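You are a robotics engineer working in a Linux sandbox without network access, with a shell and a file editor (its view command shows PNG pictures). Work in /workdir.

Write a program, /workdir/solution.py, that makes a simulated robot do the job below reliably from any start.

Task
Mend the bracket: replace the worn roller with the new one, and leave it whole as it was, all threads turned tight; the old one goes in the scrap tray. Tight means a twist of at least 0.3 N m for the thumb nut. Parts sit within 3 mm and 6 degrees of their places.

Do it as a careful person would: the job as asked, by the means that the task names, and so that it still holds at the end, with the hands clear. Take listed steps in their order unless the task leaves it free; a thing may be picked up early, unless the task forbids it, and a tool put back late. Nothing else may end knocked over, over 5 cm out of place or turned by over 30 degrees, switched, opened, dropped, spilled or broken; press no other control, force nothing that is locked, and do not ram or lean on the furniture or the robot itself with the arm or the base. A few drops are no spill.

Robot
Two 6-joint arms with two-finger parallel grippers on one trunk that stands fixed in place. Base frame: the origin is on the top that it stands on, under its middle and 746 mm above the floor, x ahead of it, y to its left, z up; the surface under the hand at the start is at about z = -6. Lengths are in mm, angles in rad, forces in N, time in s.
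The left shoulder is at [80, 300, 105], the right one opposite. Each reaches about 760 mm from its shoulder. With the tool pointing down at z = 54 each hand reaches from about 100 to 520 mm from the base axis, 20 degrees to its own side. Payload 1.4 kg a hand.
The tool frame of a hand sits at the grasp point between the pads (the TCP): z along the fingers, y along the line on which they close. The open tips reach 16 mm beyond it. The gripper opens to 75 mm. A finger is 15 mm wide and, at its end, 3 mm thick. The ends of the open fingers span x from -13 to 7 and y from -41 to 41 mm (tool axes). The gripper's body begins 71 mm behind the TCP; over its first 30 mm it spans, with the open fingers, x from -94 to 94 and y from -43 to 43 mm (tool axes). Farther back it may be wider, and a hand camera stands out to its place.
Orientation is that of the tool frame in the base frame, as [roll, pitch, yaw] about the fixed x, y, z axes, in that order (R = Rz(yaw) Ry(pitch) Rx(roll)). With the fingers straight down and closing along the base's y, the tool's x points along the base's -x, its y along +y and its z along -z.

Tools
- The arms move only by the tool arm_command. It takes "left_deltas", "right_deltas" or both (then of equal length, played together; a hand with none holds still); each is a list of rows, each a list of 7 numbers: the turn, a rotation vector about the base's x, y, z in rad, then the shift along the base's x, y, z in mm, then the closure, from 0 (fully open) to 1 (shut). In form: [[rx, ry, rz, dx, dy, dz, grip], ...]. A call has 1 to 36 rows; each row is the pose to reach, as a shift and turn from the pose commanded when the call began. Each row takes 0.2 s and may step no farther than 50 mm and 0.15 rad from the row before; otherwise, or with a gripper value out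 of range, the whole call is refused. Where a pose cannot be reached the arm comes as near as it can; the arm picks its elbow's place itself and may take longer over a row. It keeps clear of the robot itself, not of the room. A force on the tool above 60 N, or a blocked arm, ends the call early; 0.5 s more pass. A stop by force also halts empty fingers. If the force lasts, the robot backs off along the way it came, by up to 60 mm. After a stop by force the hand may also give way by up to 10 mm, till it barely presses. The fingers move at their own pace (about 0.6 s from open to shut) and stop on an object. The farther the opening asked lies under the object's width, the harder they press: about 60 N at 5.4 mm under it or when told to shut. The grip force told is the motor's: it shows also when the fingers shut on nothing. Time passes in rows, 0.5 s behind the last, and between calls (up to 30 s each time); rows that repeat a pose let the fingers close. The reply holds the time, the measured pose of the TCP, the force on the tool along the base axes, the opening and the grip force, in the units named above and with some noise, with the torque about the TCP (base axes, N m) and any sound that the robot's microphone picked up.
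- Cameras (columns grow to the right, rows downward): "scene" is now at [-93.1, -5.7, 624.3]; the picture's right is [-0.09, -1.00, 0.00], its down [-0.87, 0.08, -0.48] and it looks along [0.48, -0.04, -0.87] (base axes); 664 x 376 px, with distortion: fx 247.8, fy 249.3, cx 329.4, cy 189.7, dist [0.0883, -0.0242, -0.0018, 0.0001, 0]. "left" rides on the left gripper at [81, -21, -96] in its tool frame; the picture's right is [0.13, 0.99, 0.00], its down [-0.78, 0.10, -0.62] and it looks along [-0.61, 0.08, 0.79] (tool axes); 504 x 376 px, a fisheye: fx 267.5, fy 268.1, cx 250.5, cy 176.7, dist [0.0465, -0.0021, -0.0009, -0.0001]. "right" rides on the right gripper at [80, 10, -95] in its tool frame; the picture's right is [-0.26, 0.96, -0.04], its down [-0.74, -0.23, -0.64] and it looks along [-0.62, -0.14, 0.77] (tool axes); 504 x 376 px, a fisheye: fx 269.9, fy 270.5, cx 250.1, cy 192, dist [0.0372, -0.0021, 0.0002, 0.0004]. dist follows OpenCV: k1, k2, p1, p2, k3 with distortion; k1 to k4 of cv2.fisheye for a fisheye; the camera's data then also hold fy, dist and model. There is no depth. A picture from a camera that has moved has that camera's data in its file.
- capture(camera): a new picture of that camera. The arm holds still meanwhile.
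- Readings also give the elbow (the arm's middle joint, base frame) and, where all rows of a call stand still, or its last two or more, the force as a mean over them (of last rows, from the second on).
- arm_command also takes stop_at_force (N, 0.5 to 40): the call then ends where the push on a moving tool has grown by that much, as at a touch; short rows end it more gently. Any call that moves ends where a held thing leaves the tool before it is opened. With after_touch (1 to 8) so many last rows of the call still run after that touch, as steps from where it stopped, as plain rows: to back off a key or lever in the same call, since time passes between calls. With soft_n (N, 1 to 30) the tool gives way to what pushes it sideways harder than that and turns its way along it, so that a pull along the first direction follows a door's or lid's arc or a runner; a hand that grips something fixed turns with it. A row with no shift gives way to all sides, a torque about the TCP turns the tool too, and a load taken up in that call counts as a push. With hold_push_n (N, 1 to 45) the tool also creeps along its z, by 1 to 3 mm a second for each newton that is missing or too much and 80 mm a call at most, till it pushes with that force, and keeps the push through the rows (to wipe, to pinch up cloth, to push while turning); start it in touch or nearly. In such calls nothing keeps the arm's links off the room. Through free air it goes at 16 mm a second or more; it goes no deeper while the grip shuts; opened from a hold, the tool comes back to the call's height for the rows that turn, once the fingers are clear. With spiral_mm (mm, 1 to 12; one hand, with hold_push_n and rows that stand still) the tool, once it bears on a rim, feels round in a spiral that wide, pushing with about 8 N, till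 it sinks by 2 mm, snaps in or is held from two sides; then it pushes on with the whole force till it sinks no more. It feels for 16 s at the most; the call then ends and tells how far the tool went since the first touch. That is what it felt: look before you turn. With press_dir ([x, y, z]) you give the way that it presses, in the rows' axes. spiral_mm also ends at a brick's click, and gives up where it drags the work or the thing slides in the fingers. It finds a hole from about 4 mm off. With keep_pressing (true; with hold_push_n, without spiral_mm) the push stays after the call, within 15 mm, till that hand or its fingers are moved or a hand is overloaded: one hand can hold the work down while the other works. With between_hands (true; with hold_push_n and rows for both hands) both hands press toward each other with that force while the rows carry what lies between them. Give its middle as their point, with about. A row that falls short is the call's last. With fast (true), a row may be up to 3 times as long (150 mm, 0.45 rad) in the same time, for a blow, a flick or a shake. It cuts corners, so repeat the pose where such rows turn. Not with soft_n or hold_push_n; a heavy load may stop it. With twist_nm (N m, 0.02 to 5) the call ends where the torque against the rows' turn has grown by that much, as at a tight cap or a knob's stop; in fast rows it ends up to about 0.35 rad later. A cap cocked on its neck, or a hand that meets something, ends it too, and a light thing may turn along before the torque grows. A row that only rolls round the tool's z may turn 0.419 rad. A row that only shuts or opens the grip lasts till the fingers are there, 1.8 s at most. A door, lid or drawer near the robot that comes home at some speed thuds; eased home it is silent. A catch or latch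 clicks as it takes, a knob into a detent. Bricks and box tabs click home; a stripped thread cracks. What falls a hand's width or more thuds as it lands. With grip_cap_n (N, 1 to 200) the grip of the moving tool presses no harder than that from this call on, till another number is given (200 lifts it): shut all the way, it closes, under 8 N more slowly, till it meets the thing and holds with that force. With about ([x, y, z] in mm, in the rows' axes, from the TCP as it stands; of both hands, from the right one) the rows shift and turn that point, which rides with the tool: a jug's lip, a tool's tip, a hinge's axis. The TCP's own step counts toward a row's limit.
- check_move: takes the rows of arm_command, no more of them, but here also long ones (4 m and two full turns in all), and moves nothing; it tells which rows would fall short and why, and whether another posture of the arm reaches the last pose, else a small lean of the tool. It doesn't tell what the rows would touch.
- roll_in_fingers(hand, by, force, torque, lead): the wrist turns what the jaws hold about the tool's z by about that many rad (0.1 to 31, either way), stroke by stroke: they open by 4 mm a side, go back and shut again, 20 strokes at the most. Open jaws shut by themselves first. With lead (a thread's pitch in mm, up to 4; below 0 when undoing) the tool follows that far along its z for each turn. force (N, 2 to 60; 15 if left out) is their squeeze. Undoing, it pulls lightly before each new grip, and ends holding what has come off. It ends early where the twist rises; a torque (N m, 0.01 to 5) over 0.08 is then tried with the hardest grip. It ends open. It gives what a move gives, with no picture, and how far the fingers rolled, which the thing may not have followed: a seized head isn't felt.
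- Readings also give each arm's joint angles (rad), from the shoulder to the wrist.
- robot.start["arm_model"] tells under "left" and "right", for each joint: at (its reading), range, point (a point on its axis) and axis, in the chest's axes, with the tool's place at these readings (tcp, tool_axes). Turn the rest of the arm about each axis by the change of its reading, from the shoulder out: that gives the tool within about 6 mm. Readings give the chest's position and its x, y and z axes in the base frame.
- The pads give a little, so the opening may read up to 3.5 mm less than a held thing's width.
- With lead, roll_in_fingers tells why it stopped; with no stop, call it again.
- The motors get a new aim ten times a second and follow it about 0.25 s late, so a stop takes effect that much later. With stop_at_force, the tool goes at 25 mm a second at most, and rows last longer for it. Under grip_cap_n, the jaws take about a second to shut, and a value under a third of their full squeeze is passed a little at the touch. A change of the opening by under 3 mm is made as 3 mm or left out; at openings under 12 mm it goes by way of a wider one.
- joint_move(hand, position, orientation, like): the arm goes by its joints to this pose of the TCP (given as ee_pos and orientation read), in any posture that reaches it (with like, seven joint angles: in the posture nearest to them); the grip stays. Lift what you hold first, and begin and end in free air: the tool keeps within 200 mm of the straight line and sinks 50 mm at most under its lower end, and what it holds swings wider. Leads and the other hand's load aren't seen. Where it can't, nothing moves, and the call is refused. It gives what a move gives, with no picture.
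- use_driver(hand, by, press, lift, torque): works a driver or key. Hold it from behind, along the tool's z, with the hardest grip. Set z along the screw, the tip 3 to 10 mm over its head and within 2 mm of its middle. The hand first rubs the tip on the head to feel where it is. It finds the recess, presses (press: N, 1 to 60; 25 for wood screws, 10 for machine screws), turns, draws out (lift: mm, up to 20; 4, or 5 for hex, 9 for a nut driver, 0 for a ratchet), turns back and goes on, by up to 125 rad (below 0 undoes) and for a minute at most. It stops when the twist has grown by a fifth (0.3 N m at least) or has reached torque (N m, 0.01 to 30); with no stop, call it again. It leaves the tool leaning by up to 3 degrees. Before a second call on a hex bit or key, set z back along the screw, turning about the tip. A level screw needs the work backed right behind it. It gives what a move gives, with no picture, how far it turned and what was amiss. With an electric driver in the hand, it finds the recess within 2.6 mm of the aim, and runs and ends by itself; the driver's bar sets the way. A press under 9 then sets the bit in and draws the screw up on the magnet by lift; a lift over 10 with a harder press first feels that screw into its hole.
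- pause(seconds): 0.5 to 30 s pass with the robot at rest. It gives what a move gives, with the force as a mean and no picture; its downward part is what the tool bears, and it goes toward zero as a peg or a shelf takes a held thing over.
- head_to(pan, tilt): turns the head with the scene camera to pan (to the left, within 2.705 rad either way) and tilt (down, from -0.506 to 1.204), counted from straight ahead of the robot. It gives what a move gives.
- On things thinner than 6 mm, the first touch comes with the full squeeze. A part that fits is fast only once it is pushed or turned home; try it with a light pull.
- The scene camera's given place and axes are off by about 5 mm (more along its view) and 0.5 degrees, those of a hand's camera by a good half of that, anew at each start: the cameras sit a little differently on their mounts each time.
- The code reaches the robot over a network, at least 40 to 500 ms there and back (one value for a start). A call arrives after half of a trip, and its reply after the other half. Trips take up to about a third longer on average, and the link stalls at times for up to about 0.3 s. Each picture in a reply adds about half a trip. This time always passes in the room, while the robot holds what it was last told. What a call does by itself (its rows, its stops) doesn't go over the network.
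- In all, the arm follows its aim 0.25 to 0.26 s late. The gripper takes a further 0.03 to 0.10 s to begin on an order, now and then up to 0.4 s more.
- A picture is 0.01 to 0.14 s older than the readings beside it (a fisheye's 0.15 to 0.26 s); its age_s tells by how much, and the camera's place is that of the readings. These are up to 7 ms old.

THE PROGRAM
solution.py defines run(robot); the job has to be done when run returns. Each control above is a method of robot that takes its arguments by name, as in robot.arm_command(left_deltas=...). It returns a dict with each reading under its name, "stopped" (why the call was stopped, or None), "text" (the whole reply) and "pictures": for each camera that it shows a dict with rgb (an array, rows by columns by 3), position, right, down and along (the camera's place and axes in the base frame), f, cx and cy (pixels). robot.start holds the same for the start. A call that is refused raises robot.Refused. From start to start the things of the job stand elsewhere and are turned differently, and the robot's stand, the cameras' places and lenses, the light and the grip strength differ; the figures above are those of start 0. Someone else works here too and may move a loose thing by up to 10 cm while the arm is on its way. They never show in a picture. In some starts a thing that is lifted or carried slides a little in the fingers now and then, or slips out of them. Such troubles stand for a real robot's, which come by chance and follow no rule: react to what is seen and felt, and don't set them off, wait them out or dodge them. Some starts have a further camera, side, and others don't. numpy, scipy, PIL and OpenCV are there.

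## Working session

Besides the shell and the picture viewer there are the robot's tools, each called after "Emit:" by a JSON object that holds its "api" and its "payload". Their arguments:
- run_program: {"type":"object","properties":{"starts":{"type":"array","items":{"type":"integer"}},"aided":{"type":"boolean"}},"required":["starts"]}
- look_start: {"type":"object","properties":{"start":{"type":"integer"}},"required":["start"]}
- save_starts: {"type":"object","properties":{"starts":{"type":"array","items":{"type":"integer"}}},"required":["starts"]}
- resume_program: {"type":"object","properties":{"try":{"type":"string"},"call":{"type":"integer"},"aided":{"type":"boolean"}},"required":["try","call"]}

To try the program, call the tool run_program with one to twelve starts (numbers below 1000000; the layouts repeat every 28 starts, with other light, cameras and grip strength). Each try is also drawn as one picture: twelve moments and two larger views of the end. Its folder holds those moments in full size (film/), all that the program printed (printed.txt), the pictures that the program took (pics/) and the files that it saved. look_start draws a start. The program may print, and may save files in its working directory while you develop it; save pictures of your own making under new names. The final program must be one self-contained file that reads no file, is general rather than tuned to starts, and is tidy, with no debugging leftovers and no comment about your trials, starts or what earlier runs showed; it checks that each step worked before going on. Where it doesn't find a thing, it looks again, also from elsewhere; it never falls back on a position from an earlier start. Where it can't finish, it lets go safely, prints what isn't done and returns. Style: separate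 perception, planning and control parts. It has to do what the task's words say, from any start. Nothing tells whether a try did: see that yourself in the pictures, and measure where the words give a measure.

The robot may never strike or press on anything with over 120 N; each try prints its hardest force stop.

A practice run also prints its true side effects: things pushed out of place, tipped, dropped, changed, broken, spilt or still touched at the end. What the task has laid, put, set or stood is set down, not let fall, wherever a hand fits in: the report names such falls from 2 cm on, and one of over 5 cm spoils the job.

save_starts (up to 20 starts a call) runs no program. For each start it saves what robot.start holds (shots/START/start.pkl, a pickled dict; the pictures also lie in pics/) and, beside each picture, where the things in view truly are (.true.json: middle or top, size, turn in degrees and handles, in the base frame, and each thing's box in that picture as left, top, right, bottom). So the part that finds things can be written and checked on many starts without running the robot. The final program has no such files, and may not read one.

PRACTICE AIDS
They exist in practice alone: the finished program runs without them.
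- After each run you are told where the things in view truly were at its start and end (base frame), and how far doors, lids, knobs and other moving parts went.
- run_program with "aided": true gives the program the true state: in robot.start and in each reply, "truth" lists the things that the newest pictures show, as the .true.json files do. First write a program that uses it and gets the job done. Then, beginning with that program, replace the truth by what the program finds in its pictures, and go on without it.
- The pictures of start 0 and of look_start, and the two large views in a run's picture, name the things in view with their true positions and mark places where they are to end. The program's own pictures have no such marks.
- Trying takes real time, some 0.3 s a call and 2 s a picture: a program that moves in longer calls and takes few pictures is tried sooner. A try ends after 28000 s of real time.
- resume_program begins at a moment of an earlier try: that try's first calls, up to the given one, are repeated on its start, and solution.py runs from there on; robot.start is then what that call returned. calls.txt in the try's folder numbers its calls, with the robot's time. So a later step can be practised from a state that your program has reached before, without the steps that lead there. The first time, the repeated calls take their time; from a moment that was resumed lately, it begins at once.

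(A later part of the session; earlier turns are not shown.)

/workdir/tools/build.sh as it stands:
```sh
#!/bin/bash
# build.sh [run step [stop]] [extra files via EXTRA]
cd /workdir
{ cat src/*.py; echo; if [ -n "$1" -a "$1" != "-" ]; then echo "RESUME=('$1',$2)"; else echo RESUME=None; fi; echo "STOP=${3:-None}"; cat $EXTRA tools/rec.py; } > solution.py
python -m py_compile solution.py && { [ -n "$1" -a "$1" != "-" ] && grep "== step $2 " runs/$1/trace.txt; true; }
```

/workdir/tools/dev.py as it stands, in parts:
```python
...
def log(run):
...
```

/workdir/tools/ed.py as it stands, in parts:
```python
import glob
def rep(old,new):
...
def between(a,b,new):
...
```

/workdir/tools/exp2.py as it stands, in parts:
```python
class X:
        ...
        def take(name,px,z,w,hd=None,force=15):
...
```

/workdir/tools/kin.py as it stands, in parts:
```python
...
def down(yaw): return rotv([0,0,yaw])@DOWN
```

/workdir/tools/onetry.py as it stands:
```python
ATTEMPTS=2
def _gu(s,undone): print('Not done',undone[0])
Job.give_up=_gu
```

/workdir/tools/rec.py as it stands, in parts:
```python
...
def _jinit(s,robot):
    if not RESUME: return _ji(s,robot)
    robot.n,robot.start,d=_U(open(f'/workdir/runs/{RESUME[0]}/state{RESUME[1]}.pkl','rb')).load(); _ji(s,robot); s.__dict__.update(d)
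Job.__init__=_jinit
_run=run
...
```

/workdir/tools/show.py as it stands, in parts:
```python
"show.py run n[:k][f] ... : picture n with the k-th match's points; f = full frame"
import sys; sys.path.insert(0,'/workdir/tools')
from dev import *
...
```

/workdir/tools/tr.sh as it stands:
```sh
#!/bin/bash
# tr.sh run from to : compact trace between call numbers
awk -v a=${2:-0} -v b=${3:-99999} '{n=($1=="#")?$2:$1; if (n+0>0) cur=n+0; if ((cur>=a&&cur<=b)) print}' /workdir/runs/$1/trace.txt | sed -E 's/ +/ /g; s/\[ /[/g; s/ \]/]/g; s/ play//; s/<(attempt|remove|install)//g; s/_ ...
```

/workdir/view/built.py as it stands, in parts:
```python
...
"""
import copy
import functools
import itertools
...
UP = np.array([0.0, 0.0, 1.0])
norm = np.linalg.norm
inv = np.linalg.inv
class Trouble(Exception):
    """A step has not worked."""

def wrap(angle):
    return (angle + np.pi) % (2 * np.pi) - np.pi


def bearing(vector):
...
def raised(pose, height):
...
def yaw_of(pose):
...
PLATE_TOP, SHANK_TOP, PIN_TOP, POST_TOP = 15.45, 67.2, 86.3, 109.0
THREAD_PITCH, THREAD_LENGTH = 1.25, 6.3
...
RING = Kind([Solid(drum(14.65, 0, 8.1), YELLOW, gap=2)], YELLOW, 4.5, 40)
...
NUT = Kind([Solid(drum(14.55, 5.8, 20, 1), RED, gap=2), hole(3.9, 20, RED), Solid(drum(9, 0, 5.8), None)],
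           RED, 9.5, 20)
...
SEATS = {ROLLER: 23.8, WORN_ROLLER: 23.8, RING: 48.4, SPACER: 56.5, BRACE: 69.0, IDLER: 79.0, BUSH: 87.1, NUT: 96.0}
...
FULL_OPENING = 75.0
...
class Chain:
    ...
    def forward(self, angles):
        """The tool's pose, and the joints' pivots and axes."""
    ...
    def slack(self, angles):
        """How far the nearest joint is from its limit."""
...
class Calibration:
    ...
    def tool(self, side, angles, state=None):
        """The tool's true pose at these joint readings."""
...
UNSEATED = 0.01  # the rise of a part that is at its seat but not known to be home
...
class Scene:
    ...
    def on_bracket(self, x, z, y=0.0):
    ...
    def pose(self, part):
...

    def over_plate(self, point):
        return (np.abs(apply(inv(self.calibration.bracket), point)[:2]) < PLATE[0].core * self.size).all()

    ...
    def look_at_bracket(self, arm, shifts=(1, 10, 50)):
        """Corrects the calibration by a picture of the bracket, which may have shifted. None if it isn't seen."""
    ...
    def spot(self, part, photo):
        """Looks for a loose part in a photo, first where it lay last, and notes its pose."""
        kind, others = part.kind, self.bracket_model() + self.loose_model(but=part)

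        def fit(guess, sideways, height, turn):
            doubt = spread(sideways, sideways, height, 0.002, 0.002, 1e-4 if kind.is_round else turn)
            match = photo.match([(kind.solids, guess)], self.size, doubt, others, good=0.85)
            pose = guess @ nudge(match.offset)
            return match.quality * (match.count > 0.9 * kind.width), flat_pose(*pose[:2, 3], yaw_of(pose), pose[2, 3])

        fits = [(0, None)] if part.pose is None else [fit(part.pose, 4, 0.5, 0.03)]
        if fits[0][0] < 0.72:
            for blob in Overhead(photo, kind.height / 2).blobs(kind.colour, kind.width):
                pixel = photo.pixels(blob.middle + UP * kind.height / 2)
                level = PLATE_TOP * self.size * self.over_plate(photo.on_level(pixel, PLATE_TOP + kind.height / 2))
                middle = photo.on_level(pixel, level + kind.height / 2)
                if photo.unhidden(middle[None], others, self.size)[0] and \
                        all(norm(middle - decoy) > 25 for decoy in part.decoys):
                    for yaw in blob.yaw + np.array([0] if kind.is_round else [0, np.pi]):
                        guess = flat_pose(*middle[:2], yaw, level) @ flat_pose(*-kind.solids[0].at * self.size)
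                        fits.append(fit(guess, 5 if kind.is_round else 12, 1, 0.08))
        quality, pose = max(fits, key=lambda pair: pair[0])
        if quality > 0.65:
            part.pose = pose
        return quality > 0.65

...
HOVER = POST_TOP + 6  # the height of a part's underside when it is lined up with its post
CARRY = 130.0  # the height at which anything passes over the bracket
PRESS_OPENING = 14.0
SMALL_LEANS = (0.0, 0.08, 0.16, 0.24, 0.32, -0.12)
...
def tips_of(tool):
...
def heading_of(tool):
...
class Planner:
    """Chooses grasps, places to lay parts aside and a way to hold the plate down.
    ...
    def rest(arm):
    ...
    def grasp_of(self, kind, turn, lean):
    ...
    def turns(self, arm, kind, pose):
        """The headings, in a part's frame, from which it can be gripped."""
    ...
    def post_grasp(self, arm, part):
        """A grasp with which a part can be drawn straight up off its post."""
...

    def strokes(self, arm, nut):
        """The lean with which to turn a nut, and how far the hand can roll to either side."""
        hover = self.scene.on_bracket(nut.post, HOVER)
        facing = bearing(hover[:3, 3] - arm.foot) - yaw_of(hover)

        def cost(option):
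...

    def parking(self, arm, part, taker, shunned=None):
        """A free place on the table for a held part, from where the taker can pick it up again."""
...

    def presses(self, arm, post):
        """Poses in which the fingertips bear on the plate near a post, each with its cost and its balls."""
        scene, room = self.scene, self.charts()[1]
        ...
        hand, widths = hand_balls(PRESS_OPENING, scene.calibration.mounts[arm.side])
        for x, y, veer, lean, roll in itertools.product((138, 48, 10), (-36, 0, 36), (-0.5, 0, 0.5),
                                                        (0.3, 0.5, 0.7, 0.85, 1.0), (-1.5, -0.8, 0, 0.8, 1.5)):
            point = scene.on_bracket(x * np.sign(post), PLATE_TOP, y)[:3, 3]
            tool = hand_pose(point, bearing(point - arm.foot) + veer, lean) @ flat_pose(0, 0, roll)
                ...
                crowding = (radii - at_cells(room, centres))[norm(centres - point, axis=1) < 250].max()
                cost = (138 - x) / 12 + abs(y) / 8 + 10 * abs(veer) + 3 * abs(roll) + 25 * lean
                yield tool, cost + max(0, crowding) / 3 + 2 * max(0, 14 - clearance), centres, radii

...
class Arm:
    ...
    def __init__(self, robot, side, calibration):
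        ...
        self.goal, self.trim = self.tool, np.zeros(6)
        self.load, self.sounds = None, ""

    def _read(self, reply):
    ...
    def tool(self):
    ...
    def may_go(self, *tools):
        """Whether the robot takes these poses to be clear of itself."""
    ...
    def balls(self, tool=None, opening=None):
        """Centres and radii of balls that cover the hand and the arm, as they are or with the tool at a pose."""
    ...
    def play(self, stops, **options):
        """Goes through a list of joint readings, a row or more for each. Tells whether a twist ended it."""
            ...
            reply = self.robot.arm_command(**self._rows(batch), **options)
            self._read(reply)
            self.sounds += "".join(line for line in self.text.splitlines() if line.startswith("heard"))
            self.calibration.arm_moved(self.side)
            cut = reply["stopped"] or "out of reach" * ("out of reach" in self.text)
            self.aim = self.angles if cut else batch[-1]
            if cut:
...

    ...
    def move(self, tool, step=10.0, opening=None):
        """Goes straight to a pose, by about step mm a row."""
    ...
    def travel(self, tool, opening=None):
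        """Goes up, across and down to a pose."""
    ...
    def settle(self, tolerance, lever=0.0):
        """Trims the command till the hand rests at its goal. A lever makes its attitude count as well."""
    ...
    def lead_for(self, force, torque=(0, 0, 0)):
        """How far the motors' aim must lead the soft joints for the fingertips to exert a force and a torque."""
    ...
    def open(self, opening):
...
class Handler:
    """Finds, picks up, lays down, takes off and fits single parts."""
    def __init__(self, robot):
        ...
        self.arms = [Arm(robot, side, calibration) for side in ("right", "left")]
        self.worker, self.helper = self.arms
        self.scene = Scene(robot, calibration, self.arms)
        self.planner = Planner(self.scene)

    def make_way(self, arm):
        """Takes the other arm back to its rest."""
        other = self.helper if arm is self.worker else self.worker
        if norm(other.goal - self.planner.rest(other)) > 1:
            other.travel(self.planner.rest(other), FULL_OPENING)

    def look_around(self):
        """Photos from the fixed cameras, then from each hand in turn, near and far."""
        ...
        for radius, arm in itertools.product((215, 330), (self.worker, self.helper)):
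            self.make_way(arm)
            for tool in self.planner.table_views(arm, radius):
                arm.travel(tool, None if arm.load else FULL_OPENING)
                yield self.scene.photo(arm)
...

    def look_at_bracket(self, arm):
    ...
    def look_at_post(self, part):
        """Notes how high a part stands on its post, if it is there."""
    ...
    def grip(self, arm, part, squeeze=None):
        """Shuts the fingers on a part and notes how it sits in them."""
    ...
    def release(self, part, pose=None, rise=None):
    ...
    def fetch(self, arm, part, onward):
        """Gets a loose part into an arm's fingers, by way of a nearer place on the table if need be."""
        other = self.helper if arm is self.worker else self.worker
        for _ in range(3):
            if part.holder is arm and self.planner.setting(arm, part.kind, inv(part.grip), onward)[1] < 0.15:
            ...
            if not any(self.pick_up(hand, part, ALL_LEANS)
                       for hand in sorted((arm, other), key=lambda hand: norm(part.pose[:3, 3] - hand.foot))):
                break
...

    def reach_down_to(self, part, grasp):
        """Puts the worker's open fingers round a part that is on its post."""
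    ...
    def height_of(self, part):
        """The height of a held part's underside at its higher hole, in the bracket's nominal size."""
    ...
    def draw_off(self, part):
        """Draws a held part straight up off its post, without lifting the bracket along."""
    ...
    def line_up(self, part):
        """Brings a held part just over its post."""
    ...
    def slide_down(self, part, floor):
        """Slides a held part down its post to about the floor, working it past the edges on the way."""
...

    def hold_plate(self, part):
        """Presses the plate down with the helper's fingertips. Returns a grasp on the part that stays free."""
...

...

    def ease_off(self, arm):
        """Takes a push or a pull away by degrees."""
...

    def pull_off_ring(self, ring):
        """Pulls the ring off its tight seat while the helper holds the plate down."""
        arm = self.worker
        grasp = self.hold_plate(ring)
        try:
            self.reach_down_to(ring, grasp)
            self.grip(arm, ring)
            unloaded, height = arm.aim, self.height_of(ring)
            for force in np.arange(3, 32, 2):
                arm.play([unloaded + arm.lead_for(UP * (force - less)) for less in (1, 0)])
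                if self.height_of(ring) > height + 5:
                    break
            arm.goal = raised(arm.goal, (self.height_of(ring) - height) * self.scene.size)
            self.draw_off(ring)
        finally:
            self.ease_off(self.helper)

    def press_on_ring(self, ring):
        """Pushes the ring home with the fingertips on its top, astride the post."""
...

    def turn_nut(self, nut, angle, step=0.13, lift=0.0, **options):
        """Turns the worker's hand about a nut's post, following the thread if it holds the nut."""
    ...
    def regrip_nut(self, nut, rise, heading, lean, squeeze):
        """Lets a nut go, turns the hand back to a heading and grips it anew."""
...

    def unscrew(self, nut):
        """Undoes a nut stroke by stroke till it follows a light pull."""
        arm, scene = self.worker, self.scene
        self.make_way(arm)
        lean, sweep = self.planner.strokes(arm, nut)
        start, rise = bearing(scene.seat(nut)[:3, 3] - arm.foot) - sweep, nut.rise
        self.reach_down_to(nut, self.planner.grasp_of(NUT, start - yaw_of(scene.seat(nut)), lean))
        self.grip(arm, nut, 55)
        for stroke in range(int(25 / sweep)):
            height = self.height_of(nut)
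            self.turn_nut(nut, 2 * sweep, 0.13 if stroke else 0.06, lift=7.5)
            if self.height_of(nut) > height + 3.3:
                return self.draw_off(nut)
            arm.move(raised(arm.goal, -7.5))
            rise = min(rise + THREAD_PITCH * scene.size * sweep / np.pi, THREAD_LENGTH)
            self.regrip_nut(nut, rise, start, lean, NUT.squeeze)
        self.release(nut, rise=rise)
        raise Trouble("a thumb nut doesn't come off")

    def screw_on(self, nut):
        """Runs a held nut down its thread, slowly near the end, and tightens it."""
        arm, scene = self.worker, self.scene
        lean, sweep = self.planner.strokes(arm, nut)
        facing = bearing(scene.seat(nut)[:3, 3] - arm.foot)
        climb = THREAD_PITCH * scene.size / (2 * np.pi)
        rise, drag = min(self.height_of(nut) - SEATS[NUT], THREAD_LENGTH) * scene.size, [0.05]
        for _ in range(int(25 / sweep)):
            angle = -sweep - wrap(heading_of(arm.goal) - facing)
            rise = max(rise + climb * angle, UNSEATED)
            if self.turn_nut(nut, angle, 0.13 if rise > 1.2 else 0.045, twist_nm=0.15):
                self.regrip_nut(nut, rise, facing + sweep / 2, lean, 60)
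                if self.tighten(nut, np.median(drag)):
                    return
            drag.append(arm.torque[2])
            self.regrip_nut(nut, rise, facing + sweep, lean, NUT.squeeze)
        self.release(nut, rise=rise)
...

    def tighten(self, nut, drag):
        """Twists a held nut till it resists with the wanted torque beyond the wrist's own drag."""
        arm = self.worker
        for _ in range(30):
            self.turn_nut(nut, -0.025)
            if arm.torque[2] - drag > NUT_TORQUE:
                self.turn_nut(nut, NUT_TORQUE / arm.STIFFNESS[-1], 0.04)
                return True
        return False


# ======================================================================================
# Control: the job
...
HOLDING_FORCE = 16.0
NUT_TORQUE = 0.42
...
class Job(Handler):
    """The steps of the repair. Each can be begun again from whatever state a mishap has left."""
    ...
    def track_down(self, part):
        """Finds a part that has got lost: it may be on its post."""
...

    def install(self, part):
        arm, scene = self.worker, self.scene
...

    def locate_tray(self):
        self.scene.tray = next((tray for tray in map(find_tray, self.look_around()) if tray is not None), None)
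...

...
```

View /workdir/view/a.png

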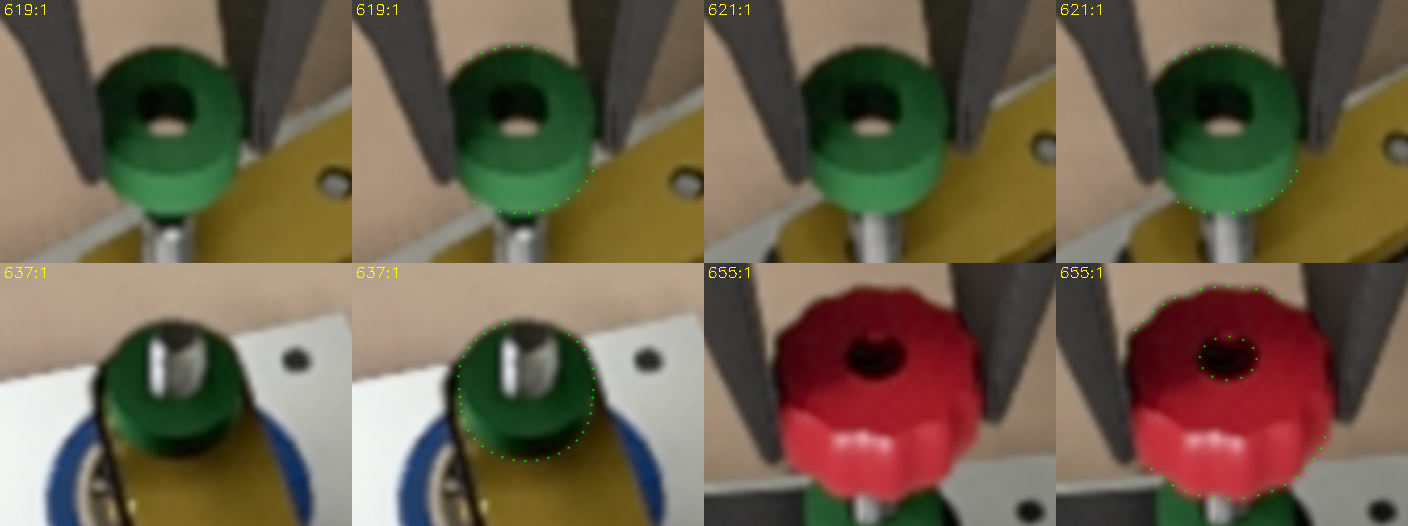

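```bash
cd /workdir; cat > /tmp/e.py <<'EOF'
import sys; sys.path.insert(0,'/workdir/tools')
from ed import *
rep("import copy\n","import contextlib\nimport copy\n")
between("    def strokes(self","    def parking(self",'''    def ways_to_turn(self, arm, nut):
        """Costs, pairs of a lean and of how far the hand rolls to either side, and the poses that these take."""
        seat, hover = self.scene.seat(nut), self.scene.on_bracket(nut.post, HOVER)
        facing = bearing(hover[:3, 3] - arm.foot) - yaw_of(hover)
        for sweep in (1.6, 1.3, 1.0, 0.7):
            options = []
            for lean in SMALL_LEANS:
                grasps = [self.grasp_of(NUT, facing + roll, lean) for roll in np.linspace(-sweep, sweep, 7)]
                cost = 800 * max(arm.misfit(hover @ grasp) for grasp in grasps) + 60 * abs(lean) + 40 / sweep
                options.append((cost, (lean, sweep), [pose @ grasp for grasp in grasps for pose in (hover, seat)]))
            yield min(options, key=first)

    def ways_to_pull(self, arm, part):
        """Costs, grasps with which to pull a part off, and the poses that these take."""
        seat, hover = self.scene.seat(part), self.scene.on_bracket(part.post, HOVER)
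        for turn in self.turns(arm, part.kind, seat):
            grasps = [self.grasp_of(part.kind, turn, lean) for lean in SMALL_LEANS[:5]]
            misfit, grasp = min(((arm.misfit(hover @ grasp), grasp) for grasp in grasps), key=first)
            yield 300 * misfit, grasp, [raised(seat, rise) @ grasp for rise in (75, 50, 25, 0)]

''')
rep('''    def presses(self, arm, post):
        """Poses in which the fingertips bear on the plate near a post, each with its cost and its balls."""''','''    def presses(self, arm, part):
        """Costs, poses in which the fingertips hold the plate down for work on a part, and their balls."""''')
rep('''        for x, y, veer, lean, roll in itertools.product((138, 48, 10), (-36, 0, 36), (-0.5, 0, 0.5),
                                                        (0.3, 0.5, 0.7, 0.85, 1.0), (-1.5, -0.8, 0, 0.8, 1.5)):
            point = scene.on_bracket(x * np.sign(post), PLATE_TOP, y)[:3, 3]''','''        places = {138: 0, 48: 8, 10: 11} if part.kind is RING else dict.fromkeys((138, 48, -48, -138), 0)
        for x, y, veer, lean, roll in itertools.product(places, (-44, -34, 0, 34, 44), (-0.5, 0, 0.5),
                                                        (0.3, 0.5, 0.7, 0.85, 1.0), (-1.5, -0.8, 0, 0.8, 1.5)):
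            point = scene.on_bracket(x * np.sign(part.post), PLATE_TOP, y)[:3, 3]''')
between("                cost = (138 - x)",None,'''                cost = places[x] + abs(y) / 8 + 10 * abs(veer) + 3 * abs(roll) + 25 * lean
                yield cost + max(0, crowding) / 3 + 2 * max(0, 14 - clearance), tool, centres, radii

    def holds(self, worker, helper, part):
        """Ways to work on a part, each with the worker's poses and one for the helper that clears them, best first."""
        presses, options = list(self.presses(helper, part)), []
        for cost, way, tools in (self.ways_to_turn if part.kind is NUT else self.ways_to_pull)(worker, part):
            centres, radii = map(np.concatenate, zip(*(worker.balls(tool, FULL_OPENING) for tool in tools)))
            for more, press, others, widths in presses:
                gap = (cdist(centres, others) - radii[:, None] - widths).min()
                if gap > 8:
                    options.append((cost + more + max(0, 30 - gap), way, tools, press))
        return [option[1:] for option in sorted(options, key=first)]


''')
rep("def wrap(angle):","def first(items):\n    return items[0]\n\n\ndef wrap(angle):")
between("    def make_way(self","    def look_around(self",'''    def go_to_rest(self, arm):
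        if norm(arm.goal - self.planner.rest(arm)) > 1:
            arm.travel(self.planner.rest(arm), None if arm.load else FULL_OPENING)

    def make_way(self, arm):
        """Takes the other arm back to its rest, unless it holds the plate."""
        if not self.holding:
            self.go_to_rest(self.helper if arm is self.worker else self.worker)

''')
rep("        self.planner = Planner(self.scene)\n","        self.planner = Planner(self.scene)\n        self.holding = False\n")
between("    def hold_plate(self","    def ease_off(self",'''    def touch_plate(self, part):
        """Sets the helper's fingertips on the plate. Returns a way to work on the part that stays free."""
        helper, scene = self.helper, self.scene
        self.make_way(helper)
        back = inv(scene.calibration.bracket)

        def now(tool, height=0.0):
            return raised(scene.calibration.bracket @ back @ tool, height)
        for way, tools, press in self.planner.holds(self.worker, helper, part)[:40:10]:
            self.hover(helper, lambda: now(press, CARRY), FULL_OPENING)
            helper.move(now(press, CARRY), opening=PRESS_OPENING)
            helper.move(now(press, 25), 15)
            scene.look_at_bracket(helper)
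            helper.move(now(press, 8), 6)
            helper.settle(2.0)
            if self.worker.may_go(*map(now, tools)):
                helper.move(now(press, -3), 3)
                return way
        raise Trouble("the plate can't be held down")

    @contextlib.contextmanager
    def plate_held(self, part):
        """Has the helper press the plate down while the worker is at a part, and gives the way to work on it."""
        way, helper = self.touch_plate(part), self.helper
        helper.play([helper.aim + helper.lead_for(-UP * force) for force in np.linspace(0, HOLDING_FORCE, 9)])
        self.holding = True
        try:
            yield way
        finally:
            self.holding = False
            self.get_clear(self.worker)
            self.go_to_rest(self.worker)
            self.ease_off(helper)
            self.go_to_rest(helper)

    def get_clear(self, arm):
        """Lets go of a held part that is still on its post."""
        part = arm.load
        if part and self.height_of(part) < POST_TOP - 2 and self.scene.is_over_post(part):
            self.release(part, rise=max(UNSEATED, self.height_of(part) - SEATS[NUT]) if part.kind is NUT else UNSEATED)

''')
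rep("    def over_plate(self",'''    def is_over_post(self, part):
        return norm((self.pose(part) - self.seat(part))[:2, 3]) < 8

    def over_plate(self''')
between("    def pull_off_ring(self","    def press_on_ring(self",'''    def pull_off_ring(self, ring):
        """Pulls the ring off its tight seat while the helper holds the plate down."""
        arm = self.worker
        with self.plate_held(ring) as grasp:
            self.reach_down_to(ring, grasp)
            self.grip(arm, ring)
            unloaded, height = arm.aim, self.height_of(ring)
            for force in np.arange(3, 32, 2):
                arm.play([unloaded + arm.lead_for(UP * (force - less)) for less in (1, 0)])
                if self.height_of(ring) > height + 5:
                    break
            arm.goal = raised(arm.goal, (self.height_of(ring) - height) * self.scene.size)
            self.draw_off(ring)

''')
between("    def unscrew(self","    def tighten(self",'''    def unscrew(self, nut):
        """Undoes a nut stroke by stroke till it follows a light pull."""
        arm, scene, rise = self.worker, self.scene, nut.rise
        with self.plate_held(nut) as (lean, sweep):
            start = bearing(scene.seat(nut)[:3, 3] - arm.foot) - sweep
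            self.reach_down_to(nut, self.planner.grasp_of(NUT, start - yaw_of(scene.seat(nut)), lean))
            self.grip(arm, nut, 55)
            for stroke in range(int(25 / sweep)):
                height = self.height_of(nut)
                self.turn_nut(nut, 2 * sweep, 0.13 if stroke else 0.06, lift=7.5)
                if self.height_of(nut) > height + 3.3:
                    return self.draw_off(nut)
                arm.move(raised(arm.goal, -7.5))
                rise = min(rise + THREAD_PITCH * scene.size * sweep / np.pi, THREAD_LENGTH)
                self.regrip_nut(nut, rise, start, lean, NUT.squeeze)
            raise Trouble("a thumb nut doesn't come off")

    def screw_on(self, nut, lean, sweep):
        """Runs a held nut down its thread, slowly near the end, and tightens it."""
        arm, scene = self.worker, self.scene
        facing = bearing(scene.seat(nut)[:3, 3] - arm.foot)
        climb = THREAD_PITCH * scene.size / (2 * np.pi)
        rise, drag = min(self.height_of(nut) - SEATS[NUT], THREAD_LENGTH) * scene.size, [0.05]
        for _ in range(int(25 / sweep)):
            angle = -sweep - wrap(heading_of(arm.goal) - facing)
            rise = max(rise + climb * angle, UNSEATED)
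            if self.turn_nut(nut, angle, 0.13 if rise > 1.2 else 0.07, twist_nm=0.2):
                self.regrip_nut(nut, rise, facing + 0.6, lean, 60)
                if self.tighten(nut, np.median(drag)):
                    return
            drag.append(arm.torque[2])
            self.regrip_nut(nut, rise, facing + sweep, lean, NUT.squeeze)
        raise Trouble("a thumb nut doesn't get tight")

''')
between("    def tighten(self","# =====",'''    def tighten(self, nut, drag):
        """Twists a held nut till it resists with the wanted torque beyond the wrist's own drag."""
        arm, felt = self.worker, [0.0, 0.0]
        for _ in range(40):
            self.turn_nut(nut, -0.03)
            felt.append(arm.torque[2] - drag)
            if np.mean(felt[-3:]) > NUT_TORQUE:
                return True
        return False


''')
between("    def install(self","    def locate_tray(self",'''    def put_on_post(self, part):
        """Gets a part, that is held or already on its post, as far down as it slides."""
        if part.holder:
            self.line_up(part)
        else:
            self.reach_down_to(part, self.planner.post_grasp(self.worker, part))
            self.grip(self.worker, part)
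        self.slide_down(part, SEATS[part.kind] + THREAD_LENGTH * (part.kind is NUT))

    def install(self, part):
        self.track_down(part)
        if part.rise is None:
            self.fetch(self.worker, part, self.scene.on_bracket(part.post, HOVER))
            self.worker.sounds = ""
        if part.kind is NUT:
            with self.plate_held(part) as strokes:
                self.put_on_post(part)
                self.screw_on(part, *strokes)
        else:
            self.put_on_post(part)
            self.release(part, rise=UNSEATED)
        if part.kind is RING:
            self.press_on_ring(part)
        self.look_at_post(part)
        if not part.seated:
            raise Trouble(f"the {part.name} isn't on its seat")

''')
rep("            self.make_way(arm)\n\n    def steps","            self.go_to_rest(arm)\n\n    def steps")
EOF
python /tmp/e.py; sed -i 's/key=lambda pair: pair\[0\]/key=first/' src/*.py; grep -n "\bfirst\b" src/*.py | grep -v "key=first\|\"\"\""; cat >> tools/rec.py <<'EOF'
Handler.holding=False
EOF
cat > /tmp/x.py <<'EOF'
def _tighten(self,nut,drag):
    arm=self.worker
    def go(a):
        self.turn_nut(nut,a); tool,piv,ax=arm.chain.forward(arm.angles)
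        t6=ax[5]@(arm.torque+np.cross(tool[:3,3]-piv[5],arm.force)/1000)
        print(' T',round(heading_of(arm.tool),3),'Tz',arm.torque[2],'t6',round(t6,2),'lag',round((arm.aim-arm.angles)[5],3),'o',arm.opening)
    for _ in range(60):
        go(-0.03)
        if arm.torque[2]>0.55: break
    for _ in range(20): go(0.03)
    for _ in range(60):
        go(-0.04)
        if arm.torque[2]>2 or 'crack' in arm.sounds or arm.chain.slack(arm.angles)<0.01: break
    self.scene.look_at_bracket(arm)
    return True
Job.tighten=_tighten
EOF
```

```text
src/a_geometry.py:30:def first(items):
src/m_arm.py:90:        for first in range(1, len(steps), self.ROWS):
src/m_arm.py:91:            batch = steps[first:first + self.ROWS]
src/m_arm.py:132:        for first, last in zip(corners, corners[1:]):
src/m_arm.py:133:            change = last - first
src/m_arm.py:134:            count = np.ceil(max(norm(change[:3] * [1, max(first[0], last[0]), 1]) / 28,
src/m_arm.py:136:            for radius, swing, height, roll, *slant in np.linspace(first, last, int(count) + 1)[1:]:
```

```bash
cd /workdir; sed -i 's/key=first/key=score_of/; s/^def first(items):/def score_of(option):/; s/    return items\[0\]/    return option[0]/' src/*.py; EXTRA="tools/onetry.py /tmp/x.py" tools/build.sh 013_start19 16 17
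```

```text
== step 16 fit the thumb nut call 637 t 974.6 size 0.9429 bracket [ 318.36 -118.49  -78.1 ]
```

Emit:
{"api": "resume_program", "payload": {"try": "013_start19", "call": 637}}

```text
start 19: the program ran to its end; ended at 1310 s after 223 calls; force stops 0; side effects: none; picture: runs/014_start19/film.png
truly, at the start (base frame, mm): bracket plate middle [320.0, -123.0, 48.0], turned -80.0 degrees; new roller middle [404.0, -357.0, 8.0], turned -69.0 degrees; roller middle [336.0, -211.0, 31.0], turned -80.0 degrees; nylon spacer middle [304.0, -34.0, 56.0], turned -80.0 degrees; axle brace middle [320.0, -123.0, 71.0], turned -80.0 degrees; idler arm middle [311.0, -74.0, 88.0], turned -80.0 degrees; damping bush middle [336.0, -211.0, 83.0], turned -80.0 degrees; retaining ring middle [304.0, -34.0, 46.0], turned -80.0 degrees; retaining ring middle [336.0, -211.0, 46.0], turned -80.0 degrees; thumb nut middle [304.0, -34.0, 97.0], turned -80.0 degrees; thumb nut middle [336.0, -211.0, 97.0], turned -80.0 degrees; worn roller middle [304.0, -34.0, 31.0], turned -80.0 degrees; scrap top [483.0, 239.0, 1.0], turned -99.0 degrees; scrap tray middle [483.0, 239.0, 10.0], turned -99.0 degrees; leaflet middle [662.0, -284.0, 126.0], turned -84.0 degrees
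truly, at the end (base frame, mm): bracket plate middle [424.0, -210.0, 48.0], turned 175.0 degrees; new roller middle [514.0, -218.0, 31.0], turned -48.0 degrees; roller middle [335.0, -202.0, 31.0], turned 175.0 degrees; nylon spacer middle [514.0, -218.0, 56.0], turned 166.0 degrees; nylon spacer middle [335.0, -202.0, 56.0], turned 175.0 degrees; axle brace middle [425.0, -211.0, 71.0], turned 175.0 degrees; idler arm middle [473.0, -214.0, 88.0], turned 175.0 degrees; damping bush middle [514.0, -217.0, 83.0], turned 55.0 degrees; damping bush middle [335.0, -202.0, 83.0], turned 147.0 degrees; retaining ring middle [514.0, -218.0, 46.0], turned -2.0 degrees; retaining ring middle [335.0, -202.0, 46.0], turned 175.0 degrees; thumb nut middle [303.0, -313.0, 6.0], turned -24.0 degrees; thumb nut middle [335.0, -202.0, 97.0], turned -165.0 degrees; worn roller middle [495.0, 237.0, 12.0], turned 18.0 degrees; scrap top [483.0, 239.0, 1.0], turned -99.0 degrees; scrap tray middle [483.0, 239.0, 10.0], turned -99.0 degrees
While trying to fit the thumb nut: the left arm was cut short: out of reach
While trying to fit the thumb nut: the bracket isn't where it was
Not done fit the thumb nut
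['== step 16 fit the thumb nut call 637 t 0 size 0.9429 bracke']
real 857 cpu 16
```

```bash
cd /workdir; tools/tr.sh 014_start19 637 900 | grep -v "pick_up\|spot\|regrip\|<go<\|line_up" | cut -c1-170 | awk '/^ T /{k++; if (k%3) next} {print}'
```

```text
 652 [travel<go_to_rest<make_way] r tips [181.2 -74.6 179.7] F [-0.7 0.1 -0.5] Tz 0.02 o 26.9 part [181.7 -72.6 169.6]
 653 [travel<hover<touch_plate] l tips [-126.8 49.5 162.] F [-0.4 0.8 -1.1] Tz -0.03 o 74.9
 654 match [bracket] n=506 q=0.84 [3.7 -4.4 -1.8 -0.6 0.1 -1.]
 655 [move<touch_plate<plate_held] l tips [-127.5 48.2 160.8] F [-1.1 2. -1.] Tz 0.01 o 58.6
 656 [move<touch_plate<plate_held] l tips [-126.7 48.3 52.4] F [-0.6 0.5 0.9] Tz 0.0 o 14.6
 657 match [look_at_bracket<touch_plate] n=401 q=0.82 [0.6 -1.7 0.3 0. -0.1 -0.]
 658 [move<touch_plate<plate_held] l tips [-126.4 48.6 35.3] F [0.6 -0.4 0.] Tz -0.01 o 14.6
 659 [settle<touch_plate<plate_held] l tips [-126.8 47. 28.5] F [1.2 -0.9 0.5] Tz 0.0 o 14.6
 661 [move<touch_plate<plate_held] l tips [-125.9 48.1 20.7] F [0.4 0. 4.8] Tz -0.02 o 14.9
 662 [plate_held<__enter__] l tips [-129.5 46. 17.1] F [0.2 -0.3 17.] Tz 0.03 o 14.4
 664 match [bracket] n=615 q=0.92 [-2.5 -1.1 0.1 -0.1 0. 0.1]
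 664 gauge True r tips [98.2 -2.4 133.8] F [-1.6 -0.4 -1.3] Tz 0.04 o 26.9 part [98.3 -1.6 124.5]
 666 match [bracket] n=606 q=0.92 [-0.4 -0.2 0.2 -0. 0. 0.]
 666 gauge True r tips [96.1 -1.4 126.6] F [-0.2 0. 0.5] Tz -0.03 o 26.9 part [96.2 -0.6 117.5]
 669 [move<lower_to<slide_down] r tips [95.2 -0.9 113.] F [0.6 0.1 0.2] Tz 0.06 o 26.9 part [95.3 -0.2 103.9]
 670 [move<lower_to<slide_down] r tips [95.3 -0.5 110.9] F [0.2 0.5 5.] Tz 0.08 o 26.9 part [95.4 0.3 101.8]
 671 [turn_nut<screw_on] r tips [95. 0.3 110.8] F [1.6 -0.2 2.8] Tz 0.04 o 26.9 part [95.7 0.2 101.6]
 674 match [bracket] n=447 q=0.85 [0.4 0.4 -0.2 -0.1 0. -0.]
 678 [turn_nut<screw_on] r tips [96.9 0. 112.5] F [-1.2 -1.3 -0.3] Tz 0.07 o 26.4 part [96. -0.2 100.6]
 681 match [bracket] n=464 q=0.86 [0.3 -0.2 -0.1 -0. 0. 0.1]
 685 [turn_nut<screw_on] r tips [94.6 -0.6 110.3] F [0.5 -0.9 -0.5] Tz 0.01 o 26.6 part [95.2 -0.6 100.3]
 688 match [bracket] n=450 q=0.85 [-0.2 -0.3 0.2 -0. 0. -0.]
 691 [turn_nut<screw_on] r tips [95.3 -0.1 110.4] F [0.4 -0.5 0.2] Tz 0.01 o 26.6 part [94.8 -0.2 99.3]
 694 match [bracket] n=451 q=0.85 [0.1 -0.7 -0.1 -0.1 0. 0.2]
 697 [turn_nut<screw_on] r tips [95.3 -0.3 110.1] F [-0.3 -1. 0.5] Tz -0.02 o 26.6 part [94. -0.4 98.8]
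 700 match [bracket] n=450 q=0.86 [-0.4 0.4 0. -0. 0. -0.1]
 703 [turn_nut<screw_on] r tips [94.6 -0.6 109.2] F [1.9 -0.5 2.1] Tz 0.05 o 26.6 part [94.4 -0.7 98.4]
 706 match [bracket] n=448 q=0.85 [-0.2 -0.4 -0.1 -0.1 0. -0.1]
 709 [turn_nut<screw_on] r tips [96.6 -0. 108.3] F [-0.1 0.2 1.3] Tz -0.03 o 26.6 part [95.7 -0.2 98.]
 712 match [bracket] n=452 q=0.85 [0.6 -0.9 -0.4 -0.1 -0. 0.3]
 716 [turn_nut<screw_on] r tips [94.8 -0.4 107.1] F [0.2 -1.3 0.2] Tz 0.03 o 26.6 part [94.4 -0.4 97.1]
 719 match [bracket] n=445 q=0.84 [-1.1 -0. -0.2 -0.1 0. -0.]
 723 [turn_nut<screw_on] r tips [95.1 -0.6 107.3] F [1.4 0.3 1.2] Tz 0.05 o 26.6 part [95.3 -0.6 96.5]
 726 match [bracket] n=449 q=0.85 [0.1 -0.6 -0. -0.1 0. 0.1]
 730 [turn_nut<screw_on] r tips [96.6 -0.3 107.] F [-0.7 -1. 0.5] Tz 0.05 o 26.4 part [95.8 -0.4 95.5]
 733 match [bracket] n=450 q=0.85 [-0.1 -0. 0. -0. 0. -0.2]
 # 737 arm_command ['stopped in row 5 (right hand): the torque grew by the amount asked; the commanded pose is now the measured one']
 737 [turn_nut<screw_on] r tips [96.3 -0.2 106.] F [-0.4 0.7 0.4] Tz -0.03 o 26.6 part [96.7 0. 95.4]
 740 match [bracket] n=567 q=0.87 [0. -1.6 -0.8 -0.2 -0.1 0.3]
 T 0.871 Tz 0.19 t6 -0.26 lag 0.036 o 27.6
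 T 0.795 Tz 0.23 t6 -0.3 lag 0.049 o 27.6
 T 0.711 Tz 0.35 t6 -0.4 lag 0.054 o 27.6
 T 0.623 Tz 0.4 t6 -0.37 lag 0.055 o 27.6
 T 0.55 Tz 0.49 t6 -0.48 lag 0.07 o 27.6
 T 0.458 Tz 0.52 t6 -0.6 lag 0.07 o 27.6
 T 0.351 Tz 0.38 t6 -0.42 lag 0.054 o 27.4
 T 0.264 Tz 0.34 t6 -0.39 lag 0.056 o 27.1
 T 0.18 Tz 0.4 t6 -0.46 lag 0.062 o 26.4
 T 0.104 Tz 0.57 t6 -0.57 lag 0.075 o 26.2
 T 0.108 Tz 0.02 t6 -0.03 lag -0.002 o 26.2
 T 0.143 Tz -0.37 t6 0.35 lag -0.05 o 25.9
 T 0.229 Tz -0.41 t6 0.45 lag -0.053 o 26.2
 T 0.325 Tz -0.45 t6 0.56 lag -0.047 o 26.2
 T 0.421 Tz -0.3 t6 0.31 lag -0.042 o 26.2
 T 0.521 Tz -0.26 t6 0.34 lag -0.034 o 26.2
 T 0.584 Tz -0.02 t6 0.1 lag 0.005 o 26.2
 T 0.516 Tz 0.33 t6 -0.32 lag 0.05 o 25.9
 T 0.402 Tz 0.38 t6 -0.46 lag 0.056 o 25.9
 T 0.294 Tz 0.45 t6 -0.49 lag 0.068 o 26.2
 T 0.18 Tz 0.54 t6 -0.57 lag 0.071 o 26.2
 T 0.042 Tz 0.37 t6 -0.42 lag 0.057 o 26.2
 T -0.071 Tz 0.45 t6 -0.57 lag 0.062 o 26.2
 T -0.209 Tz 0.31 t6 -0.37 lag 0.044 o 26.2
 T -0.308 Tz 0.43 t6 -0.42 lag 0.061 o 26.2
 T -0.42 Tz 0.49 t6 -0.48 lag 0.07 o 26.2
 T -0.57 Tz 0.26 t6 -0.29 lag 0.045 o 26.2
 T -0.689 Tz 0.27 t6 -0.3 lag 0.046 o 26.2
 T -0.802 Tz 0.28 t6 -0.36 lag 0.048 o 26.2
 T -0.91 Tz 0.44 t6 -0.48 lag 0.059 o 26.2
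 T -1.037 Tz 0.3 t6 -0.34 lag 0.056 o 26.2
 T -1.161 Tz 0.3 t6 -0.32 lag 0.055 o 26.2
 T -1.281 Tz 0.29 t6 -0.4 lag 0.055 o 26.2
 T -1.385 Tz 0.45 t6 -0.47 lag 0.073 o 26.2
 T -1.527 Tz 0.26 t6 -0.3 lag 0.051 o 26.2
 T -1.639 Tz 0.38 t6 -0.42 lag 0.062 o 26.2
 853 match [look_at_bracket<_tighten] n=241 q=0.25 [-8. -0.3 -0.1 -0. 0.1 0.3]
 853 match [look_at_bracket<_tighten] n=270 q=0.25 [-7.4 -10.4 -0.1 -0. -0. 6.7]
 853 match [look_at_bracket<_tighten] n=300 q=0.22 [58.3 124.8 -0.1 -0. -0. 31.1]
 854 [open<release<get_clear] r tips [94.3 0.4 108.1] F [-0.9 0.2 -0.6] Tz 0.0 o 41.0
 855 [travel<go_to_rest<plate_held] r tips [179.3 -71.6 181.5] F [0.5 0.7 -0.6] Tz -0.01 o 74.9
 856 [ease_off<plate_held<__exit__] l tips [-74.3 73.3 63.3] F [-0.5 1.4 -0.1] Tz -0.01 o 14.6
 857 [move<travel<go_to_rest] l tips [-73.2 74.1 189.1] F [-0.3 1. -1.3] Tz -0.01 o 14.6
 # 858 arm_command ['left hand out of reach, approached as far as the arm can: row 15 (row 15: joint 4 at its end (1 is at the shoulder); short by 5.0 mm and 0.017 rad)']
While trying to fit the thumb nut: the left arm was cut short: out of reach
 859 [travel<hover<touch_plate] l tips [-130.9 46.7 157.7] F [-1.3 0. -0.9] Tz -0.02 o 74.9
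 860 match [bracket] n=535 q=0.21 [-6. -1. -1.6 -0.1 0.3 0.2]
 860 match [bracket] n=569 q=0.22 [-8.1 8.8 0.1 0. -0. -6.1]
 860 match [bracket] n=379 q=0.56 [166.2 -29.3 0.1 0. -0. -18.4]
While trying to fit the thumb nut: the bracket isn't where it was
Not done fit the thumb nut
```

View /workdir/runs/014_start19/film.png

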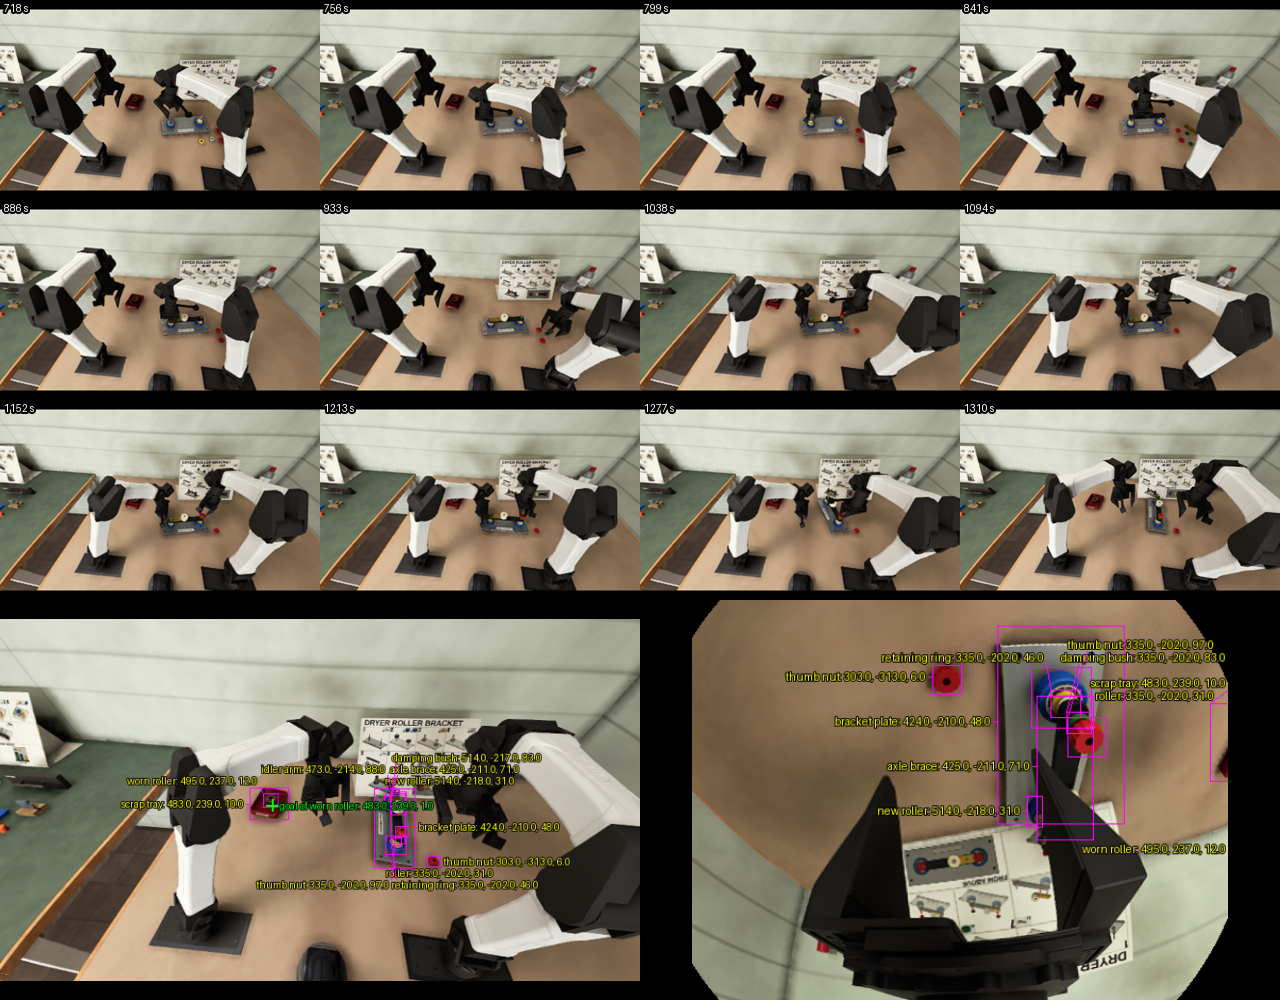

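```bash
cd /workdir; cat > /tmp/t1.py <<'EOF'
import sys; sys.path.insert(0,'/workdir/tools')
from dev import *
start,L=log('014_start19')
for n in (662,671,700,703,730,736,737,738,745,760,780,800):
    r=L[n][2]
    if 'left_ee_pos' in r: print(n,r['left_ee_pos'],r['left_ft_force'])
EOF
python /tmp/t1.py
cat > /tmp/e.py <<'EOF'
import sys; sys.path.insert(0,'/workdir/tools')
from ed import *
rep('''        self.load, self.sounds = None, ""
''','''        self.load, self.sounds, self.other = None, "", None
''')
rep('''            self._read(reply)
            self.sounds''','''            self._read(reply)
            self.other._read(reply)
            if reply["stopped"]:  # a stop leaves both hands commanded to where they are
                self.other.aim = self.other.angles
            self.sounds''')
rep('''        self.worker, self.helper = self.arms
''','''        self.worker, self.helper = self.arms
        self.worker.other, self.helper.other = self.helper, self.worker
''')
rep("self.go_to_rest(self.helper if arm is self.worker else self.worker)","self.go_to_rest(arm.other)")
rep('''        other = self.helper if arm is self.worker else self.worker
        for _ in range(3):''','''        for _ in range(3):''')
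rep("sorted((arm, other), key","sorted(self.arms, key")
rep('''        helper.play([helper.aim + helper.lead_for(-UP * force) for force in np.linspace(0, HOLDING_FORCE, 9)])
''','''        self.bear_down()
''')
rep('''    @contextlib.contextmanager
''','''    def bear_down(self):
        helper = self.helper
        helper.play([helper.aim + helper.lead_for(-UP * force) for force in np.linspace(0, HOLDING_FORCE, 9)])

    @contextlib.contextmanager
''')
rep('''twist_nm=0.2):
''','''twist_nm=0.2):
                self.bear_down()
''')
EOF
python /tmp/e.py
python - <<'EOF'
p='/workdir/tools/rec.py'; s=open(p).read()
s=s.replace("s.__dict__.update(d)\n","s.__dict__.update(d); s.arms[0].other,s.arms[1].other=s.arms[::-1]\n")
open(p,'w').write(s)
EOF
cat > /tmp/x.py <<'EOF'
def _tighten(self,nut,drag):
    arm=self.worker
    def go(a):
        self.turn_nut(nut,a); tool,piv,ax=arm.chain.forward(arm.angles)
        t6=ax[5]@(arm.torque+np.cross(tool[:3,3]-piv[5],arm.force)/1000)
        print(' T',round(heading_of(arm.tool),3),'Tz',arm.torque[2],'t6',round(t6,2),'lag',round((arm.aim-arm.angles)[5],3),'o',arm.opening,'helper',tips_of(arm.other.tool).round(1),arm.other.force)
    for _ in range(50):
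        go(-0.04)
        if arm.torque[2]>2 or 'crack' in arm.sounds or arm.chain.slack(arm.angles)<0.01: break
    self.scene.look_at_bracket(arm)
    return True
Job.tighten=_tighten
EOF
EXTRA="tools/onetry.py /tmp/x.py" tools/build.sh 013_start19 16 17
```

```text
662 [334.7, -2.7, 34.2] [0.2, -0.3, 17.0]
671 [334.1, -3.5, 34.1] [0.4, -1.0, 17.4]
703 [333.9, -3.6, 34.1] [1.6, 0.1, 16.8]
730 [333.8, -3.5, 34.1] [-0.1, 0.5, 18.5]
736 [333.8, -3.5, 34.1] [0.6, 0.6, 18.4]
737 [337.4, -8.9, 40.2] [-0.2, 0.2, -0.6]
738 [336.4, -7.5, 39.7] [-0.4, 0.1, 0.8]
745 [336.4, -7.5, 39.7] [1.0, -0.3, 0.6]
760 [336.4, -7.4, 39.7] [0.1, 0.0, 0.2]
780 [337.0, -6.0, 39.3] [0.6, 0.2, 0.6]
800 [337.0, -6.0, 39.3] [-0.7, -0.4, -0.2]
== step 16 fit the thumb nut call 637 t 974.6 size 0.9429 bracket [ 318.36 -118.49  -78.1 ]
```

Emit:
{"api": "resume_program", "payload": {"try": "013_start19", "call": 637}}

```text
start 19: the program ran to its end; ended at 1347 s after 248 calls; force stops 0; side effects: none; picture: runs/015_start19/film.png
truly, at the start (base frame, mm): bracket plate middle [320.0, -123.0, 48.0], turned -80.0 degrees; new roller middle [404.0, -357.0, 8.0], turned -69.0 degrees; roller middle [336.0, -211.0, 31.0], turned -80.0 degrees; nylon spacer middle [304.0, -34.0, 56.0], turned -80.0 degrees; axle brace middle [320.0, -123.0, 71.0], turned -80.0 degrees; idler arm middle [311.0, -74.0, 88.0], turned -80.0 degrees; damping bush middle [336.0, -211.0, 83.0], turned -80.0 degrees; retaining ring middle [304.0, -34.0, 46.0], turned -80.0 degrees; retaining ring middle [336.0, -211.0, 46.0], turned -80.0 degrees; thumb nut middle [304.0, -34.0, 97.0], turned -80.0 degrees; thumb nut middle [336.0, -211.0, 97.0], turned -80.0 degrees; worn roller middle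 [304.0, -34.0, 31.0], turned -80.0 degrees; scrap top [483.0, 239.0, 1.0], turned -99.0 degrees; scrap tray middle [483.0, 239.0, 10.0], turned -99.0 degrees; leaflet middle [662.0, -284.0, 126.0], turned -84.0 degrees
truly, at the end (base frame, mm): bracket plate middle [284.0, -149.0, 48.0], turned -93.0 degrees; new roller middle [288.0, -60.0, 31.0], turned -24.0 degrees; roller middle [279.0, -238.0, 31.0], turned -94.0 degrees; nylon spacer middle [288.0, -60.0, 56.0], turned -102.0 degrees; nylon spacer middle [279.0, -239.0, 56.0], turned -107.0 degrees; axle brace middle [284.0, -148.0, 71.0], turned -93.0 degrees; idler arm middle [288.0, -100.0, 88.0], turned -92.0 degrees; damping bush middle [288.0, -60.0, 83.0], turned 149.0 degrees; damping bush middle [279.0, -238.0, 83.0], turned -121.0 degrees; retaining ring middle [288.0, -59.0, 46.0], turned 90.0 degrees; retaining ring middle [279.0, -238.0, 46.0], turned -93.0 degrees; thumb nut middle [303.0, -313.0, 6.0], turned -24.0 degrees; thumb nut middle [279.0, -238.0, 97.0], turned -112.0 degrees; worn roller middle [495.0, 237.0, 12.0], turned 18.0 degrees; scrap top [483.0, 239.0, 1.0], turned -99.0 degrees; scrap tray middle [483.0, 239.0, 10.0], turned -99.0 degrees
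While trying to fit the thumb nut: the thumb nut slipped out of the fingers
While trying to fit the thumb nut: the thumb nut slipped out of the fingers
Not done fit the thumb nut
['== step 16 fit the thumb nut call 637 t 0 size 0.9429 bracke']
real 805 cpu 16
```

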